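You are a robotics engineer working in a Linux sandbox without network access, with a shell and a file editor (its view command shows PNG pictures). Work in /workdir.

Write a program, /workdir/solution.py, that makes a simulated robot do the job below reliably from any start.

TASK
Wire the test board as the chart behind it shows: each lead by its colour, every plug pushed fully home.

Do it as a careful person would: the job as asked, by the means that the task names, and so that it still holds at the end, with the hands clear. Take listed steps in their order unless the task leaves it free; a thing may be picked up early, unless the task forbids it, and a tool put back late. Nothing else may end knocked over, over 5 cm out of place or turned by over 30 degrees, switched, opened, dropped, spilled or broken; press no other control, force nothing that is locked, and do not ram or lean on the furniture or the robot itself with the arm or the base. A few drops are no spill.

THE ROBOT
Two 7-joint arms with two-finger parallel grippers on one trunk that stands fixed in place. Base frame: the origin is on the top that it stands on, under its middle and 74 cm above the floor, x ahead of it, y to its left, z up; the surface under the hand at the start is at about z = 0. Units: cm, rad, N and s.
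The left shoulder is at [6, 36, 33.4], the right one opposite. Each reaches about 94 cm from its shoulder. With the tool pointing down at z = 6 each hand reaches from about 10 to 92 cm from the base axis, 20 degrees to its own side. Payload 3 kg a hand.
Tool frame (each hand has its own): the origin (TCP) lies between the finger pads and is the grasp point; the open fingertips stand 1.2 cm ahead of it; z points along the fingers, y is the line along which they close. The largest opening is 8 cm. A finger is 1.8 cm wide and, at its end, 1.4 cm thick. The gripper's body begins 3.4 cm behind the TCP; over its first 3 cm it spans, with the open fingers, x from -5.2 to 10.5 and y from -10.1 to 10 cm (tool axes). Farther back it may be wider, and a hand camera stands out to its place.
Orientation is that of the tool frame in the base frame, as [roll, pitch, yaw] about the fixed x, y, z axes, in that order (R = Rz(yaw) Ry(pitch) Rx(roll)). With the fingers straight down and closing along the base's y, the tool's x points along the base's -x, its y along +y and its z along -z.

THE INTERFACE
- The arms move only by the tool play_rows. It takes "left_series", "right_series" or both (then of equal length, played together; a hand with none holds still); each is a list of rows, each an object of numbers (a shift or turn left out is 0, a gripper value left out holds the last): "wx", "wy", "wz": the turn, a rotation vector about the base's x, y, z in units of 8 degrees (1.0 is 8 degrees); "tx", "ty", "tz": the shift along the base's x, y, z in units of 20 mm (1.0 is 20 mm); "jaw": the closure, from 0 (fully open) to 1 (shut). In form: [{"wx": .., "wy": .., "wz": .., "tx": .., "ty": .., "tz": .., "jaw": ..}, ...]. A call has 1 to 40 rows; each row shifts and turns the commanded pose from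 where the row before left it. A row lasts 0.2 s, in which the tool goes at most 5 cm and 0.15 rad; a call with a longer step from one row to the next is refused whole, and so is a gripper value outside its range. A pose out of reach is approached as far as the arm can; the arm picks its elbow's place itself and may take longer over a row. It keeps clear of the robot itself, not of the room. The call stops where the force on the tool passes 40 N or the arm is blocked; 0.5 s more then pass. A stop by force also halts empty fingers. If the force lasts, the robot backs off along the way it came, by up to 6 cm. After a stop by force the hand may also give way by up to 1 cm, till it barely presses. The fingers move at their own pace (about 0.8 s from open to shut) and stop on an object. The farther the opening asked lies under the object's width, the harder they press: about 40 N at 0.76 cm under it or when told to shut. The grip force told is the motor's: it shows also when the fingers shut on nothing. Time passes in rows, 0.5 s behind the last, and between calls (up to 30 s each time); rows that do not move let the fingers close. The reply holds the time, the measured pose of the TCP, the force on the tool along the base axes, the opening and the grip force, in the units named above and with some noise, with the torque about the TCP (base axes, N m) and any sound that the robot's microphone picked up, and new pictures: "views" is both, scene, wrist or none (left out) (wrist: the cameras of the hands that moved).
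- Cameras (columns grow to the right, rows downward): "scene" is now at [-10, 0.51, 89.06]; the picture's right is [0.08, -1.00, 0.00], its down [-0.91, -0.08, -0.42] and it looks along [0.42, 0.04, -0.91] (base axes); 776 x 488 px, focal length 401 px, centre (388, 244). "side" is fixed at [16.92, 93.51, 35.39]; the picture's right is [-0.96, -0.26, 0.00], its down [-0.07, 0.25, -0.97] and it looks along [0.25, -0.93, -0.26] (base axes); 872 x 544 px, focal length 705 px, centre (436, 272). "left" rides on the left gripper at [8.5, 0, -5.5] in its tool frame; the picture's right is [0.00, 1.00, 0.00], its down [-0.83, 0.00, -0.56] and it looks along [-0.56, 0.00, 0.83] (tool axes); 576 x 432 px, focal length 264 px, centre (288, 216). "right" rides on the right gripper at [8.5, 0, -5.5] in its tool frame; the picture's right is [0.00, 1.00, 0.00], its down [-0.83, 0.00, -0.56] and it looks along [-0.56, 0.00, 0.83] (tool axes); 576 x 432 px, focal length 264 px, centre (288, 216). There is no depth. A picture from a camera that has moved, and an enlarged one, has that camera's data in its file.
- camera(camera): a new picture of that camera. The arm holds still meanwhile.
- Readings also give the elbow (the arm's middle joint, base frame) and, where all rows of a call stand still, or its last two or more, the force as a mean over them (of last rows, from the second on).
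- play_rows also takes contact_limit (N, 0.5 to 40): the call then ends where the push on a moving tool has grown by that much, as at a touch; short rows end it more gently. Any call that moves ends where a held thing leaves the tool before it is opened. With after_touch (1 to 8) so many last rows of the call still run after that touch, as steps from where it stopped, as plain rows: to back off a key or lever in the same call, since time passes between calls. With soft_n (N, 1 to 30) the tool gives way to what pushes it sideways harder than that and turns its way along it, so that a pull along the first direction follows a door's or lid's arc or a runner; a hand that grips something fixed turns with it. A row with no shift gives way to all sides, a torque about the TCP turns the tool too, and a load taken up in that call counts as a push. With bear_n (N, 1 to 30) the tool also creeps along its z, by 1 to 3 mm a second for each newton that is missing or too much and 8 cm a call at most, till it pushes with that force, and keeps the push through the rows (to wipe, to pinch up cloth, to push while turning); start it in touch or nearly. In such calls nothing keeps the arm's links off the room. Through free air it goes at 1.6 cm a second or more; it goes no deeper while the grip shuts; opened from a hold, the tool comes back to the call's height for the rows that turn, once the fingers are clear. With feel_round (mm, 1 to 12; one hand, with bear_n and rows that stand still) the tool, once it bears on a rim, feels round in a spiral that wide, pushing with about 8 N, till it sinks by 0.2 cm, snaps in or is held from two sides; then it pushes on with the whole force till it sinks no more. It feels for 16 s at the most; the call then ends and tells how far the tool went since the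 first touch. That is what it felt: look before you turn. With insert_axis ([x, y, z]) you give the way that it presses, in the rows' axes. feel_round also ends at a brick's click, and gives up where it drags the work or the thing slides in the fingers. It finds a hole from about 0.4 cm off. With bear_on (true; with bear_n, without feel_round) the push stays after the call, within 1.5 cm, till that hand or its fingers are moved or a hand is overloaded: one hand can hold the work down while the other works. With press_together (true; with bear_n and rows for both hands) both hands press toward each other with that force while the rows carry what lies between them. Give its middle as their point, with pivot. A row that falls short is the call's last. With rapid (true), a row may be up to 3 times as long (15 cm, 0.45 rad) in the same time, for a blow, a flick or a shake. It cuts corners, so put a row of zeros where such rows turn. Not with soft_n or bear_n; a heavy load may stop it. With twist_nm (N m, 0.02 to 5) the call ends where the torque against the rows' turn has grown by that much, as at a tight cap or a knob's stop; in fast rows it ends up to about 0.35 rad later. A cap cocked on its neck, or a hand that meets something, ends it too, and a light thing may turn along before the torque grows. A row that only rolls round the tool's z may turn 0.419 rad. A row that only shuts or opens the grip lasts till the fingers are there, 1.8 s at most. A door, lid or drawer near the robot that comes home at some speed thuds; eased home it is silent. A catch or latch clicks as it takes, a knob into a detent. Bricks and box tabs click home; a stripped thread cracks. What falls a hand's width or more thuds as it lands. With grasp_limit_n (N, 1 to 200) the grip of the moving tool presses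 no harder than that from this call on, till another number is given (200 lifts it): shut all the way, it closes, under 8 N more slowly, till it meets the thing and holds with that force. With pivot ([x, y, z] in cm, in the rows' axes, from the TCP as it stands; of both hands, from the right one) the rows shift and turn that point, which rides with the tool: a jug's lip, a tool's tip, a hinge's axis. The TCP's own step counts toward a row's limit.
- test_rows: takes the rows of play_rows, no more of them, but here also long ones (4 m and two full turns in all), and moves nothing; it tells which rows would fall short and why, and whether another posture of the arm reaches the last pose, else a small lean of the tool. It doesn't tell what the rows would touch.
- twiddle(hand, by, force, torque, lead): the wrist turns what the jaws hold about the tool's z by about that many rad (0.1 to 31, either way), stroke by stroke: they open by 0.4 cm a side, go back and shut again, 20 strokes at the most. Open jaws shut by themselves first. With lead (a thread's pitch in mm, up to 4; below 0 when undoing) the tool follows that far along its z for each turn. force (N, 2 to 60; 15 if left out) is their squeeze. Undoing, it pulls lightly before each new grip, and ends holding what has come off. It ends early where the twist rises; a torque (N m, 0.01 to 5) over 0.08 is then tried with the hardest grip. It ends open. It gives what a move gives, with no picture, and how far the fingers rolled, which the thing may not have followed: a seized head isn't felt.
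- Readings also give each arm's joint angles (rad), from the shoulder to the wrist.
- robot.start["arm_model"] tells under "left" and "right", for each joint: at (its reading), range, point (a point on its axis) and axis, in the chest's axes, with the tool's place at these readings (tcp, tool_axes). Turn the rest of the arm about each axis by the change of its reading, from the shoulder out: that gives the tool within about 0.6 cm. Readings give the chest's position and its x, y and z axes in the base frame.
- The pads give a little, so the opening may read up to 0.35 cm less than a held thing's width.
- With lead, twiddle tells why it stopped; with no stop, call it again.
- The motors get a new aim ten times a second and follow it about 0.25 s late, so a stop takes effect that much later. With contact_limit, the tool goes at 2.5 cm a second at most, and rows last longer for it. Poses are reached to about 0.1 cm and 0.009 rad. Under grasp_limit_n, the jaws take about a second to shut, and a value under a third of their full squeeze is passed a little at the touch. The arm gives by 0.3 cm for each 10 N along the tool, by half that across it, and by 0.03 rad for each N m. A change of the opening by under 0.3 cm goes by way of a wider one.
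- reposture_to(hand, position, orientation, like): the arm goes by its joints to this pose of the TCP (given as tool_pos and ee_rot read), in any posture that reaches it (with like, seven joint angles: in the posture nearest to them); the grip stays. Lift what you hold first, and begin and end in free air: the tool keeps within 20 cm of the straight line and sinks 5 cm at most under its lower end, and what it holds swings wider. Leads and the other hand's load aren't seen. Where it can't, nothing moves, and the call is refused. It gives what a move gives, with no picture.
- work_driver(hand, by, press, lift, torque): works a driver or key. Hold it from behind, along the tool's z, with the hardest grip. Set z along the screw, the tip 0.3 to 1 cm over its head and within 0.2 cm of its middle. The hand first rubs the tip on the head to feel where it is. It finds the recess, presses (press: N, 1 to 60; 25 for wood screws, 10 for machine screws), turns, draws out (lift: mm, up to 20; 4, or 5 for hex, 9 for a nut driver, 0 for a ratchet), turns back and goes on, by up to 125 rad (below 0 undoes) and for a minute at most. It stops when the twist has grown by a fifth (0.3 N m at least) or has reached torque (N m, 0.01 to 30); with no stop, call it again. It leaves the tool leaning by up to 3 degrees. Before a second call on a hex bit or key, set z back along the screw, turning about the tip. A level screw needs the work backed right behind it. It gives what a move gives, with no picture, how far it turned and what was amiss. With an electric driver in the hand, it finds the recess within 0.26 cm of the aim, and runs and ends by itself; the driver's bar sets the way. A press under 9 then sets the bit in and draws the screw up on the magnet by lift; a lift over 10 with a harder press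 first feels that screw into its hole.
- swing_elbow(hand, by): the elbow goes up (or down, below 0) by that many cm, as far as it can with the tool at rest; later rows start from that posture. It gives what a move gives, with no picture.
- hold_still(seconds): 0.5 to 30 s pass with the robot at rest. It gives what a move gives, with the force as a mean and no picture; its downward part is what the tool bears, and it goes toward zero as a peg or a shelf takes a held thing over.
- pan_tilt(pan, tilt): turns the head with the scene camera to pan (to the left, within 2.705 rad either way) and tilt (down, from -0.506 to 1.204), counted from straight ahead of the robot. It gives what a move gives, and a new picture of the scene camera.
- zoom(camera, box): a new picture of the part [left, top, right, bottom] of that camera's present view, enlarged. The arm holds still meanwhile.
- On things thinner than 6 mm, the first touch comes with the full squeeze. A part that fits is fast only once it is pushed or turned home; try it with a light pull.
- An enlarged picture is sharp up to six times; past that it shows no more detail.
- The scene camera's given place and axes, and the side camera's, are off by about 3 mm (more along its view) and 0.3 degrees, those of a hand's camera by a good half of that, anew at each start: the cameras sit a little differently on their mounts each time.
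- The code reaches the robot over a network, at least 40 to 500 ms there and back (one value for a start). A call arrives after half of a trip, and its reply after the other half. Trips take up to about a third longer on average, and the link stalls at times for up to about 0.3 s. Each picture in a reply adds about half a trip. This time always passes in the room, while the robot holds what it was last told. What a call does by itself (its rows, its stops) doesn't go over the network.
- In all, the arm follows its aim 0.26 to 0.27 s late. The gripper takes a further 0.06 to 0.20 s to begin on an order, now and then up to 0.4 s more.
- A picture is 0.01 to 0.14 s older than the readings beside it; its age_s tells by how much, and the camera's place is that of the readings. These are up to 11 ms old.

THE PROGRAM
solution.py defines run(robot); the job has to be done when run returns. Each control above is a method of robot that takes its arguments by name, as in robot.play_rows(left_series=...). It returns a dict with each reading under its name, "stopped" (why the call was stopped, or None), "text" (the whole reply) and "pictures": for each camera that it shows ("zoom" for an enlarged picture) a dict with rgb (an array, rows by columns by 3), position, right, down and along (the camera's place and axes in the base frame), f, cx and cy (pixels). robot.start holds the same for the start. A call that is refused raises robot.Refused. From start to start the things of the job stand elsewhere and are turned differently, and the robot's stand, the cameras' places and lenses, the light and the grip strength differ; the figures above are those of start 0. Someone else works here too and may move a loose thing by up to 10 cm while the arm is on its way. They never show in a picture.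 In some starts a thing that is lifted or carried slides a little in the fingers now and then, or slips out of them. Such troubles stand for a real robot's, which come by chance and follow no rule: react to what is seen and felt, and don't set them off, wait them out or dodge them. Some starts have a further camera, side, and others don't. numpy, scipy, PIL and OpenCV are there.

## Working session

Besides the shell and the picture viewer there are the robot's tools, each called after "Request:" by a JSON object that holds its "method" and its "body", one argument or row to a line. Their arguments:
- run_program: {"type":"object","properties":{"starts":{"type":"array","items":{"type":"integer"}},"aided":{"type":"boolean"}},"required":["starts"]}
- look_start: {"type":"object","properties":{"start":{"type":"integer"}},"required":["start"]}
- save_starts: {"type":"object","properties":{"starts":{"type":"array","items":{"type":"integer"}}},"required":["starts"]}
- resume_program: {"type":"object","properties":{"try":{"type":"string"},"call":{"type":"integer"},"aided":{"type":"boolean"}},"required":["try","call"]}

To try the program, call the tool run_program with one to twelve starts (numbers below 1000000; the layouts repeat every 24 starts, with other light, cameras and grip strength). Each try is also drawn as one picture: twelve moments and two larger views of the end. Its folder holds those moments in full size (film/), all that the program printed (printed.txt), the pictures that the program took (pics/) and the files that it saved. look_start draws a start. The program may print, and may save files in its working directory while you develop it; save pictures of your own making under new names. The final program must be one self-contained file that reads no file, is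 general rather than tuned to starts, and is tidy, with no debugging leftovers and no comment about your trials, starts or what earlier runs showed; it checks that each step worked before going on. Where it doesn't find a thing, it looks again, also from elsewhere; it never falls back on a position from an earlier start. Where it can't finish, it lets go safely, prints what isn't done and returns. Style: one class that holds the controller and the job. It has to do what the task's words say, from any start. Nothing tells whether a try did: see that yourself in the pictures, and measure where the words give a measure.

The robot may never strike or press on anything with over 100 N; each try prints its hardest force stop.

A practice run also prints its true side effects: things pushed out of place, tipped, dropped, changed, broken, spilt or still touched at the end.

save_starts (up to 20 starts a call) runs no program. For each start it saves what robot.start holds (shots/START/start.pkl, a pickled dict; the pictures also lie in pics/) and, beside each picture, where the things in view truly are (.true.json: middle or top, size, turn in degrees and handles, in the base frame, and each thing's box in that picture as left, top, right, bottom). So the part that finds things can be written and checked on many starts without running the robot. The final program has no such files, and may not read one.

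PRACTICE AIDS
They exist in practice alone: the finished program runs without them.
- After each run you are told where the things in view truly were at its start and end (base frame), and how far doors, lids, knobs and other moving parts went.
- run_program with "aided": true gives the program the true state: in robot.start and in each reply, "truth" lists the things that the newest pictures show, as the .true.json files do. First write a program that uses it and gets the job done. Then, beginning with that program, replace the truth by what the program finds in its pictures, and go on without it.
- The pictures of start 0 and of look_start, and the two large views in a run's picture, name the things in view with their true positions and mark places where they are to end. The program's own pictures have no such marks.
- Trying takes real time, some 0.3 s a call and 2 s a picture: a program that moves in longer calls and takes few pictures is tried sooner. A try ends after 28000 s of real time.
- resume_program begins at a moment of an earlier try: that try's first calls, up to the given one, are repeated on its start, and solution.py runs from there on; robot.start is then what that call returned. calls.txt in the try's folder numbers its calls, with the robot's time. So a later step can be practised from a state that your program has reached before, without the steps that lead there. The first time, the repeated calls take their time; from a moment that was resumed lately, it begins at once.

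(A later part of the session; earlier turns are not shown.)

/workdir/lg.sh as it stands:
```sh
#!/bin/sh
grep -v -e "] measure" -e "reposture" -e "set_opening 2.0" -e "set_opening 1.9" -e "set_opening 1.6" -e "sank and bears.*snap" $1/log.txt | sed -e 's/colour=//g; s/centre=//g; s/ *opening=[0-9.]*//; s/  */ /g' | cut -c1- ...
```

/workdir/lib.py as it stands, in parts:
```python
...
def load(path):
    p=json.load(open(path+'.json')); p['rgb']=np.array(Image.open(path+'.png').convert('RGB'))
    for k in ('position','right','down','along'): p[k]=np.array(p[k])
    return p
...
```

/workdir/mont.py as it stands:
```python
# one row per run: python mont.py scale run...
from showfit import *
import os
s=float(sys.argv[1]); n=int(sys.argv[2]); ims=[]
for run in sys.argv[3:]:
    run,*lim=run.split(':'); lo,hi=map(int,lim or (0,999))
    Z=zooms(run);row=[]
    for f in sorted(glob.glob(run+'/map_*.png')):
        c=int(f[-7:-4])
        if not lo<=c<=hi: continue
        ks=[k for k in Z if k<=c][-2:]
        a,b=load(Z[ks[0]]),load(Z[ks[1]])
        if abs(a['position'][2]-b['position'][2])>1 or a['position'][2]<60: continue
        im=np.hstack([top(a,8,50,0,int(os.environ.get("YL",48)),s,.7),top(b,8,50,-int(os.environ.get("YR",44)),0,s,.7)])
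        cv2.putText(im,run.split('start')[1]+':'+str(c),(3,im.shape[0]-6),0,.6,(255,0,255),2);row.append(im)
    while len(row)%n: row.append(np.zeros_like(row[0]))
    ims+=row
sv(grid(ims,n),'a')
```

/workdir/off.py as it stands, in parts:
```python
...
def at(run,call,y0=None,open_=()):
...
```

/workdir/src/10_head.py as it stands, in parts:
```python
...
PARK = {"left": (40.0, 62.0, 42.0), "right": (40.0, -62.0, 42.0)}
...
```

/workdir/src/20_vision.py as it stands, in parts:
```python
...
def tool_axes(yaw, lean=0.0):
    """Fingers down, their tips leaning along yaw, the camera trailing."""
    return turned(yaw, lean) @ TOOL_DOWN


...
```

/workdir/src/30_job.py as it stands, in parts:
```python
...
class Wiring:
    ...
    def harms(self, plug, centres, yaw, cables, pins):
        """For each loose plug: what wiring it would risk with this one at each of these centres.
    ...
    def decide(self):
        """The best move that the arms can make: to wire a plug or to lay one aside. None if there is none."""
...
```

View /workdir/v/a.png

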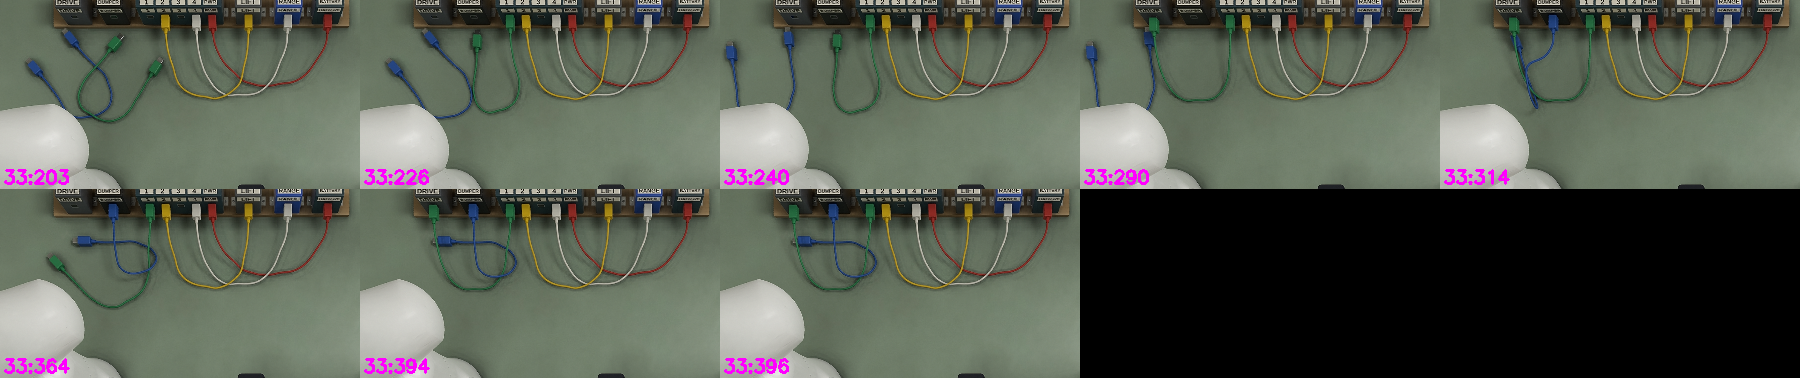

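```bash
cd /workdir; cat > why.py <<'E'
# planner costs at a survey: python why.py run call
from off import *
import time
w=at(sys.argv[1],int(sys.argv[2]))
w.reaches=lambda *a:True; w.pose=lambda h:(np.array(PARK[h]),tool_axes(0.))
keep={}
bw=w.best_way
def spy(ways,gain):
    keep['ways']=ways; return bw(ways,gain)
w.best_way=spy
t=time.time(); c=w.decide(); print('time',time.time()-t)
nm=lambda p:p.colour[0]+('L' if p.side>0 else 'R')
print('targets',[nm(p) for p in w.plugs])
for p in w.plugs: print(nm(p),p.centre[:2],round(np.degrees(p.yaw)),{k[0]:round(v,1) for k,v in p.covers.items()},'harms',p.harms[0])
for y in keep['ways']:
    g=y.grip
    if g: print(nm(y.plug),y.kind.__name__,y.hand[0],f'g{g.cost:.1f} sk{g.skew:.2f} ln{g.lean} bk{g.back} min{np.min(y.costs):.1f} total {y.cost:.1f}',y.end[0][:2].round())
E
python why.py runs/018_start33 203; python why.py runs/018_start33 240
```

```text
time 2.5329666137695312
targets ['gL', 'gR', 'bL', 'bR']
gL [40.82 30.47] -39 {} harms [ 0.   0.  29.5 29.5]
gR [35.46 21.4 ] -33 {} harms [ 0.   0.  29.5 29.5]
bL [35.47 48.18] 41 {'g': np.float64(18.4)} harms [0. 0. 0. 0.]
bR [42.05 40.11] 38 {'g': np.float64(8.3)} harms [11.26 11.26 12.    0.  ]
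gL wire l g2.5 sk0.45 ln0.31 bk0.35 min4.1 total 15.4 [42. 38.]
gL shift l g2.5 sk0.45 ln0.31 bk0.35 min2.5 total 21.3 [25.  2.]
gL draw_aside l g4.1 sk0.40 ln0.0 bk3.0 min4.1 total 22.9 [22.  5.]
gL wire r g1.5 sk0.45 ln0.31 bk0.35 min3.7 total 15.0 [42. 38.]
gL shift r g1.5 sk0.45 ln0.31 bk0.35 min1.5 total 19.4 [26. 16.]
gL draw_aside r g4.0 sk0.40 ln0.0 bk3.0 min4.0 total 17.7 [25. 29.]
gR wire l g1.2 sk0.00 ln0.12 bk0.35 min1.4 total 12.6 [42. 22.]
gR shift l g0.7 sk0.00 ln0.0 bk0.35 min0.7 total 13.0 [25. 13.]
gR draw_aside l g4.2 sk0.00 ln0.0 bk3.0 min4.2 total 17.9 [22. 11.]
gR wire r g0.0 sk0.00 ln0.21 bk0.35 min0.0 total 11.3 [42. 22.]
gR shift r g0.0 sk0.00 ln0.21 bk0.35 min0.0 total 11.4 [25. 13.]
gR draw_aside r g3.2 sk0.00 ln0.0 bk3.0 min3.2 total 14.7 [22. 13.]
bL wire l g1.3 sk0.00 ln0.12 bk0.35 min1.8 total 72.8 [42. 30.]
bL shift l g0.3 sk0.00 ln-0.25 bk0.35 min0.3 total inf [ 20. -22.]
bL draw_aside l g4.3 sk0.00 ln0.0 bk3.0 min4.3 total inf [ 18. -22.]
bL wire r g5.7 sk0.30 ln0.42 bk0.85 min5.7 total 76.7 [42. 30.]
bL shift r g5.7 sk0.30 ln0.42 bk0.85 min5.7 total inf [ 20. -22.]
bL draw_aside r g5.2 sk0.40 ln0.4 bk3.0 min5.2 total inf [ 18. -22.]
bR wire l g2.4 sk-0.45 ln0.31 bk0.35 min2.5 total 61.5 [42. 15.]
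bR shift l g2.4 sk-0.45 ln0.31 bk0.35 min2.4 total inf [ 20. -22.]
bR draw_aside l g4.3 sk-0.40 ln0.0 bk4.0 min4.3 total inf [ 17. -22.]
bR wire r g3.8 sk-0.45 ln0.42 bk0.85 min3.8 total 62.8 [42. 15.]
bR shift r g3.8 sk-0.45 ln0.42 bk0.85 min3.8 total inf [ 20. -22.]
bR draw_aside r g4.7 sk-0.40 ln0.4 bk5.0 min4.7 total inf [ 16. -22.]
time 1.0598764419555664
targets ['gL', 'bL', 'bR']
gL [41.37 29.91] -2 {} harms [ 0.  16.5 16.5]
bL [38.83 53.39] 7 {} harms [0. 0. 0.]
bR [41.98 40.65] 5 {} harms [ 5.03 12.    0.  ]
gL wire l g1.3 sk0.00 ln0.31 bk0.35 min2.8 total -0.1 [42. 38.]
gL shift l g1.3 sk0.00 ln0.31 bk0.35 min1.3 total 12.3 [38. 34.]
gL draw_aside l g3.8 sk0.00 ln0.0 bk3.0 min3.8 total 10.3 [36. 34.]
gL wire r g0.3 sk0.00 ln0.31 bk0.35 min2.5 total -0.4 [42. 38.]
gL shift r g0.3 sk0.00 ln0.31 bk0.35 min0.3 total 5.4 [35. 32.]
gL draw_aside r g3.2 sk0.00 ln0.0 bk3.0 min3.2 total 8.4 [33. 32.]
bL wire l g0.5 sk0.00 ln0.21 bk0.35 min1.3 total 29.8 [42. 30.]
bL shift l g0.1 sk0.00 ln0.0 bk0.35 min0.1 total inf [ 20. -22.]
bL draw_aside l g3.6 sk0.00 ln0.0 bk3.0 min3.6 total inf [ 18. -22.]
bL wire r g9.2 sk0.00 ln0.21 bk0.35 min9.2 total 37.7 [42. 30.]
bL shift r g9.2 sk0.00 ln0.21 bk0.35 min9.2 total inf [ 20. -22.]
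bL draw_aside r g12.4 sk0.00 ln0.0 bk3.0 min12.4 total inf [ 18. -22.]
bR wire l g1.2 sk0.00 ln0.31 bk0.35 min1.4 total 17.9 [42. 15.]
bR shift l g1.2 sk0.00 ln0.31 bk0.35 min1.2 total inf [ 20. -22.]
bR draw_aside l g3.7 sk0.00 ln0.0 bk3.0 min3.7 total inf [ 18. -22.]
bR wire r g3.7 sk0.15 ln0.42 bk0.85 min3.7 total 20.2 [42. 15.]
bR shift r g3.7 sk0.15 ln0.42 bk0.85 min3.7 total inf [ 20. -22.]
bR draw_aside r g4.8 sk0.40 ln0.4 bk3.0 min4.8 total inf [ 18. -22.]
```

```bash
cd /workdir; YL=24 YR=40 python mont.py 5 6 runs/018_start29:60:300 runs/018_start26:115:262 runs/018_start30:130:290; ./lg.sh runs/018_start29 | sed -n '/\[19[0-9]\]/,/\[281\]/p' | grep -v -e "fall short" -e set_op | cut -c1-110 | head -40; grep -i "force" runs/018_start29/log.txt | grep -v "changed by" | cut -c1-200
```

```text
[193] plugs r(42,-27,-10) r(41,-37,-11) y(31,-17,-69)
[194] > wire yR(31,-17) l -5.3 sk0.30 ln0.21 bk0.85 sl1.5 cl0.55 g2.7
[202] fit [ 0.05 0.1 -0.01] 0.87 err [ 0.01 -0.12 -0.09] tilt 90 rise -0.0
[206] play_rows left [34.88, -11.93, 14.18] [0.6, -0.8, -1.2] 1.56 the force on the tool changed by as much as
[206] ! the yellow lead was held back on its way
[214] plugs r(42,-27,-10) r(41,-37,-11) y(33,-16,-61)
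[215] > wire yR(33,-16) r -5.6 sk0.00 ln0.21 bk0.35 sl1.5 cl0.55 g0.9
[223] fit [-0.2 -0.52 -0.09] 0.71 err [ 0.16 -0.88 -0.62] tilt 101 rise -0.0
[228] ! the fingers closed to 1.77 cm on the yellow lead
[231] plugs r(42,-27,-10) r(41,-37,-11) y(33,-15,-60)
[232] > shift yR(33,-15) l -5.8 ->(26,-2) sk0.15 ln0.21 bk0.35 sl1.5 cl0.30 g0.3
[235] fit [-0.13 0.07 -0.08] 0.89 err [ 0.09 -0.14 -0.09] tilt 90 rise -0.0
[238] play_rows left [32.64, -14.75, 2.04] [-1.3, 0.6, 5.0] 1.59 the force on the tool passed its limit at 51 
[239] play_rows left [28.42, -6.29, 6.67] [1.5, -0.2, -0.3] 1.59 the force on the tool changed by as much as w
[239] ! the yellow lead was held back on its way
[240] play_rows left [32.3, -14.2, 6.87] [0.0, 1.2, -1.3] 1.59 the force on the tool changed by as much as was
[241] play_rows left [32.34, -14.18, 2.05] [-0.2, 1.4, 1.2] 1.59 the force on the tool changed by as much as w
[246] plugs r(42,-27,-10) r(41,-37,-11) y(33,-15,-58)
[247] > shift yR(33,-15) r -2.7 ->(26,-2) sk0.00 ln0.21 bk0.35 sl1.5 cl0.55 g1.2
[250] fit [-0.08 0.14 -0.02] 0.88 err [-0.06 -0.09 0.08] tilt 90 rise -0.0
[254] play_rows right [28.98, -7.18, 6.72] [2.2, -0.1, -0.5] 1.61 the force on the tool changed by as much as 
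[254] ! the yellow lead was held back on its way
[256] play_rows right [32.52, -14.4, 2.27] [0.8, -0.2, 0.8] 1.62 the force on the tool changed by as much as w
[261] plugs r(42,-27,-10) r(41,-37,-11) y(33,-14,-59|w8)
[262] > wire yR(33,-14) l -4.7 sk0.00 ln0.21 bk0.35 sl1.5 cl0.55 g0.8 lo
[265] fit [ 0.05 -0.08 0.01] 0.78 err [ 0.13 -0.34 -0.39] tilt 95 rise -0.0
[270] fit [-0.17 -0. 0.11 0.1 ] 0.91 err [ 0.27 -0.06 -0.12] tilt 96 rise 5.5
[280] plugs r(42,-27,-10) r(41,-37,-11)
[281] > wire rL(42,-27) l 0.2 sk0.00 ln0.31 bk0.35 sl1.5 cl0.30 g0.2
[238]     play_rows left [32.64, -14.75, 2.04] [-1.3, 0.6, 5.0] 1.59 the force on the tool passed its limit at 51 N (the readings  
```

View /workdir/v/a.png

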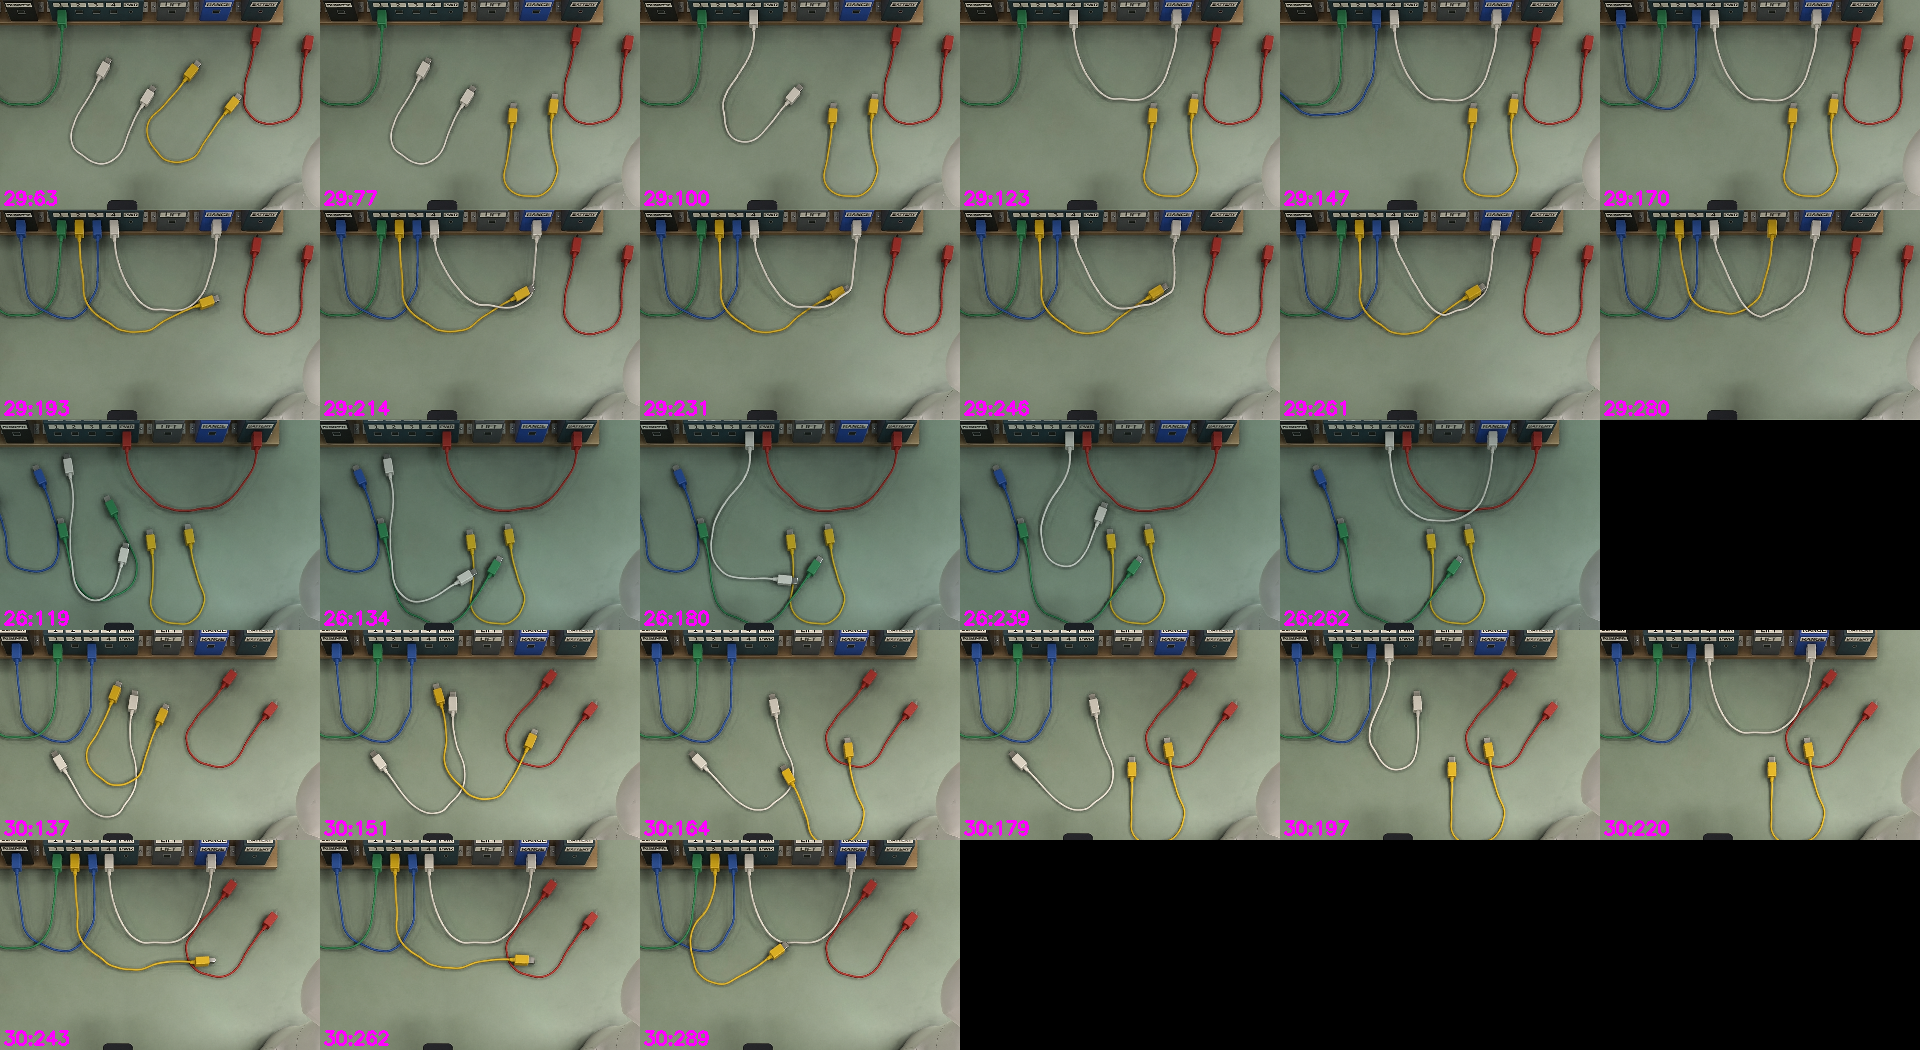

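```bash
cd /workdir; grep -E "^(25[5-9]|26[0-9]|27[4-6]|28[01]) " runs/018_start33/joints.txt | cut -c1-130; grep -E "^\[(25[5-9]|26[0-9]|27[4-9]|28[01])\].*play_rows" runs/018_start33/log.txt | cut -c1-190; ./lg.sh runs/018_start29 | sed -n '/\[324\]/,$p' | cut -c1-120 | grep -v "] gap_at" | head -30
```

```text
255 r [40.14, 38.09, 4.9] [1.22, 1.283, -0.059, 0.77, -0.284, 0.997, 1.349] [-0.1, -0.8, 0.6] 1.61
257 r [41.57, 38.04, 4.91] [1.187, 1.353, -0.04, 0.639, -0.257, 1.052, 1.297] [-0.6, 0.0, -0.6] 1.61
258 r [42.49, 38.01, 4.98] [1.176, 1.433, -0.042, 0.489, -0.241, 1.115, 1.265] [-3.4, 1.1, -0.4] 1.61
259 r [40.13, 38.01, 4.91] [1.22, 1.274, -0.07, 0.785, -0.25, 0.988, 1.33] [0.0, 0.8, -0.7] 1.61
261 r [41.47, 38.02, 5.08] [1.199, 1.333, -0.063, 0.672, -0.236, 1.038, 1.295] [0.7, 0.4, -0.5] 1.61
262 r [42.31, 37.96, 5.0] [1.185, 1.381, -0.061, 0.585, -0.229, 1.073, 1.272] [-1.7, 2.4, -0.1] 1.61
263 r [40.08, 38.05, 5.1] [1.215, 1.29, -0.061, 0.747, -0.239, 1.021, 1.314] [-0.3, 0.0, 0.4] 1.61
265 r [41.41, 38.0, 5.08] [1.199, 1.323, -0.063, 0.691, -0.237, 1.028, 1.299] [-0.1, 0.5, -0.8] 1.61
266 r [42.7, 37.94, 5.05] [1.18, 1.419, -0.063, 0.513, -0.222, 1.101, 1.258] [-1.5, 4.0, -2.8] 1.61
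267 r [42.71, 37.94, 5.05] [1.18, 1.419, -0.063, 0.515, -0.222, 1.1, 1.258] [-0.2, 0.2, 0.3] 2.01
268 r [42.52, 37.99, 7.74] [1.185, 1.302, -0.059, 0.66, -0.23, 1.073, 1.267] [0.1, -0.6, 0.6] 2.01
269 r [42.52, 37.99, 7.71] [1.185, 1.304, -0.059, 0.66, -0.23, 1.073, 1.267] [0.5, -0.8, -0.6] 3.02
274 r [39.54, 38.32, 4.84] [1.196, 1.354, -0.026, 0.621, -0.192, 1.098, 1.274] [0.3, 0.2, 0.8] 1.03
275 r [39.0, 38.36, 7.84] [1.203, 1.243, -0.024, 0.749, -0.195, 1.082, 1.283] [0.4, -0.6, 0.5] 1.03
276 r [41.64, 38.19, 10.94] [1.171, 1.3, -0.024, 0.567, -0.182, 1.197, 1.22] [0.2, -0.1, 0.0] 7.97
280 r [40.6, 38.11, 4.77] [1.182, 1.438, -0.031, 0.473, -0.173, 1.161, 1.243] [-3.3, -0.4, 0.2] 1.03
281 r [40.39, 38.24, 7.8] [1.192, 1.304, -0.042, 0.639, -0.169, 1.129, 1.25] [-1.2, 0.4, -0.6] 1.02
[274]     play_rows right [39.54, 38.32, 4.84] [0.3, 0.2, 0.8] 1.03 the force on the tool changed by as much as was asked; the c  
[324] > check ()
[326] fit [ 0.02 -0.03 0. ] 0.90 err [ 0.12 -0.07 -0.03] tilt 90 rise 0.0
[328] fit [-0.13 0.05 -0. ] 0.92 err [ 0.11 -0.01 -0.05] tilt 90 rise 0.0
[328] > press_home ({white across=-0.12 home=False} 0.13)
[334] fit [-0.03 -0.04 -0. ] 0.90 err [ 0.11 -0.09 -0.05] tilt 90 rise 0.0
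[336] fit [ 0.06 -0.03 -0. ] 0.89 err [ 0.24 -0.07 -0.01] tilt 90 rise 0.0
[338] fit [ 0.09 -0.02 0. ] 0.91 err [ 0.17 -0.07 -0.02] tilt 89 rise 0.0
[340] fit [-0.17 0.14 -0. ] 0.87 err [ 0.04 -0.01 -0.04] tilt 91 rise 0.0
[340] > press_home ({white across=-19.92 home=False} 0.17)
[342] play_rows left [39.95, -18.23, 4.75] [-0.4, 0.1, 1.2] 1.03 the force on the tool changed by as much as was asked; 
[345] fit [-0.29 0.07 0.01] 0.87 err [-0.08 -0.08 0.07] tilt 93 rise 0.0
[345] > press_home ({white across=-19.92 home=False} 0.29)
[351] fit [-0.03 0.02 -0. ] 0.89 err [ 0.08 -0.03 -0.04] tilt 91 rise 0.0
[353] fit [ 0.03 0.02 -0. ] 0.90 err [ 0.22 -0.03 -0.02] tilt 90 rise 0.0
[356] fit [ 0.01 -0. 0. ] 0.89 err [ 0.24 -0.16 0.09] tilt 89 rise 0.0
[358] fit [ 0. -0.01 -0. ] 0.91 err [ 0.17 -0.16 0.1 ] tilt 90 rise 0.0
[360] fit [-0.03 0.13 -0. ] 0.88 err [ 0.08 -0.13 0.16] tilt 90 rise 0.0
[362] fit [-0.1 -0.1 0. ] 0.85 err [ 0.07 -0.16 0.12] tilt 90 rise 0.0
[363] end 1233.2 ['r', 'r', 'r', 'l', 'r', 'l', 'l', 'l', 'l', 'l']
```

```bash
cd /workdir; python - <<'E'
import json,glob
f=sorted(glob.glob('shots/0/pics/*scene*.true.json'))[0]
d=json.load(open(f)); t=d['things'] if isinstance(d,dict) else d
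print([x['name'] for x in t]); print([x for x in t if 'red plug' in x['name']][0])
E
ls runs/018_start34; ls runs/018_start34/pics | tail -3; tail -5 runs/018_start34/calls.txt; grep -h "snap" runs/018_start34/log.txt | cut -c1-200 | head -10
```

```text
['green lead', 'green plug', 'green plug', 'yellow lead', 'yellow plug', 'yellow plug', 'blue lead', 'blue plug', 'blue plug', 'white lead', 'white plug', 'white plug', 'red lead', 'red plug', 'red plug', 'wiring chart']
{'name': 'red plug', 'centre': [26.0, -17.2, 0.8], 'size': [1.7, 1.5, 4.8], 'yaw': -115.0, 'tilt': 90, 'foot_top_z': [0.0, 1.5], 'box': [469, 260, 481, 277]}
calls.txt
film
film.png
fits.pkl
joints.txt
log.txt
map_016.png
map_030.png
map_053.png
map_076.png
map_090.png
map_113.png
map_136.png
map_150.png
map_164.png
map_187.png
map_210.png
map_233.png
map_261.png
map_280.png
pics
printed.txt
solution.py
state_013.pkl
state_027.pkl
state_050.pkl
state_073.pkl
state_087.pkl
state_110.pkl
state_133.pkl
state_147.pkl
state_161.pkl
state_184.pkl
state_207.pkl
state_230.pkl
state_257.pkl
state_276.pkl
366_zoom.png
368_zoom.json
368_zoom.png
318 1070.3 s play_rows
319 1071.4 s zoom
320 1075.2 s play_rows
321 1076.2 s zoom
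322 1083.8 s play_rows
[46]     play_rows right [43.45, 11.58, 4.89] [-2.5, -1.7, -0.2] 1.63 it sank and bears again, or is held from two sides; the comm snap [0.65, -0.02, -0.09]
[69]     play_rows right [43.55, 28.01, 4.95] [-1.4, 0.2, -0.1] 1.64 it sank and bears again, or is held from two sides; the comm snap [0.75, 0.0, 0.03]
[106]     play_rows right [43.44, 5.03, 5.03] [-0.3, 0.2, -0.3] 1.64 it sank and bears again, or is held from two sides; the comm snap [0.91, 0.0, 0.05]
[129]     play_rows right [43.47, 19.53, 5.33] [-0.4, -0.6, -0.5] 1.62 it sank and bears again, or is held from two sides; the comm snap [0.89, 0.04, 0.04]
[180]     play_rows left [43.14, 8.3, 5.05] [-0.6, -0.8, -0.1] 1.61 it sank and bears again, or is held from two sides; the comm snap [0.61, 0.0, 0.05]
[203]     play_rows left [42.9, -9.51, 5.03] [-0.6, 0.1, 1.2] 1.63 it sank and bears again, or is held from two sides; the comm snap [0.69, 0.01, 0.11]
[226]     play_rows left [43.32, -26.52, 4.9] [-1.5, 0.4, 0.6] 1.64 it sank and bears again, or is held from two sides; the comm snap [0.69, 0.01, 0.04]
[253]     play_rows left [43.06, -1.59, 5.05] [-2.2, -1.2, 0.0] 1.65 it sank and bears again, or is held from two sides; the comm snap [0.66, -0.01, 0.03]
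[272]     play_rows right [43.57, 1.7, 5.08] [0.7, -1.0, 0.2] 1.6 it sank and bears again, or is held from two sides; the comm snap [0.84, -0.01, 0.0]
[296]     play_rows left [43.88, -18.01, 5.15] [-1.2, 1.7, 0.7] 1.61 it sank and bears again, or is held from two sides; the comm snap [0.78, -0.02, 0.01]
```

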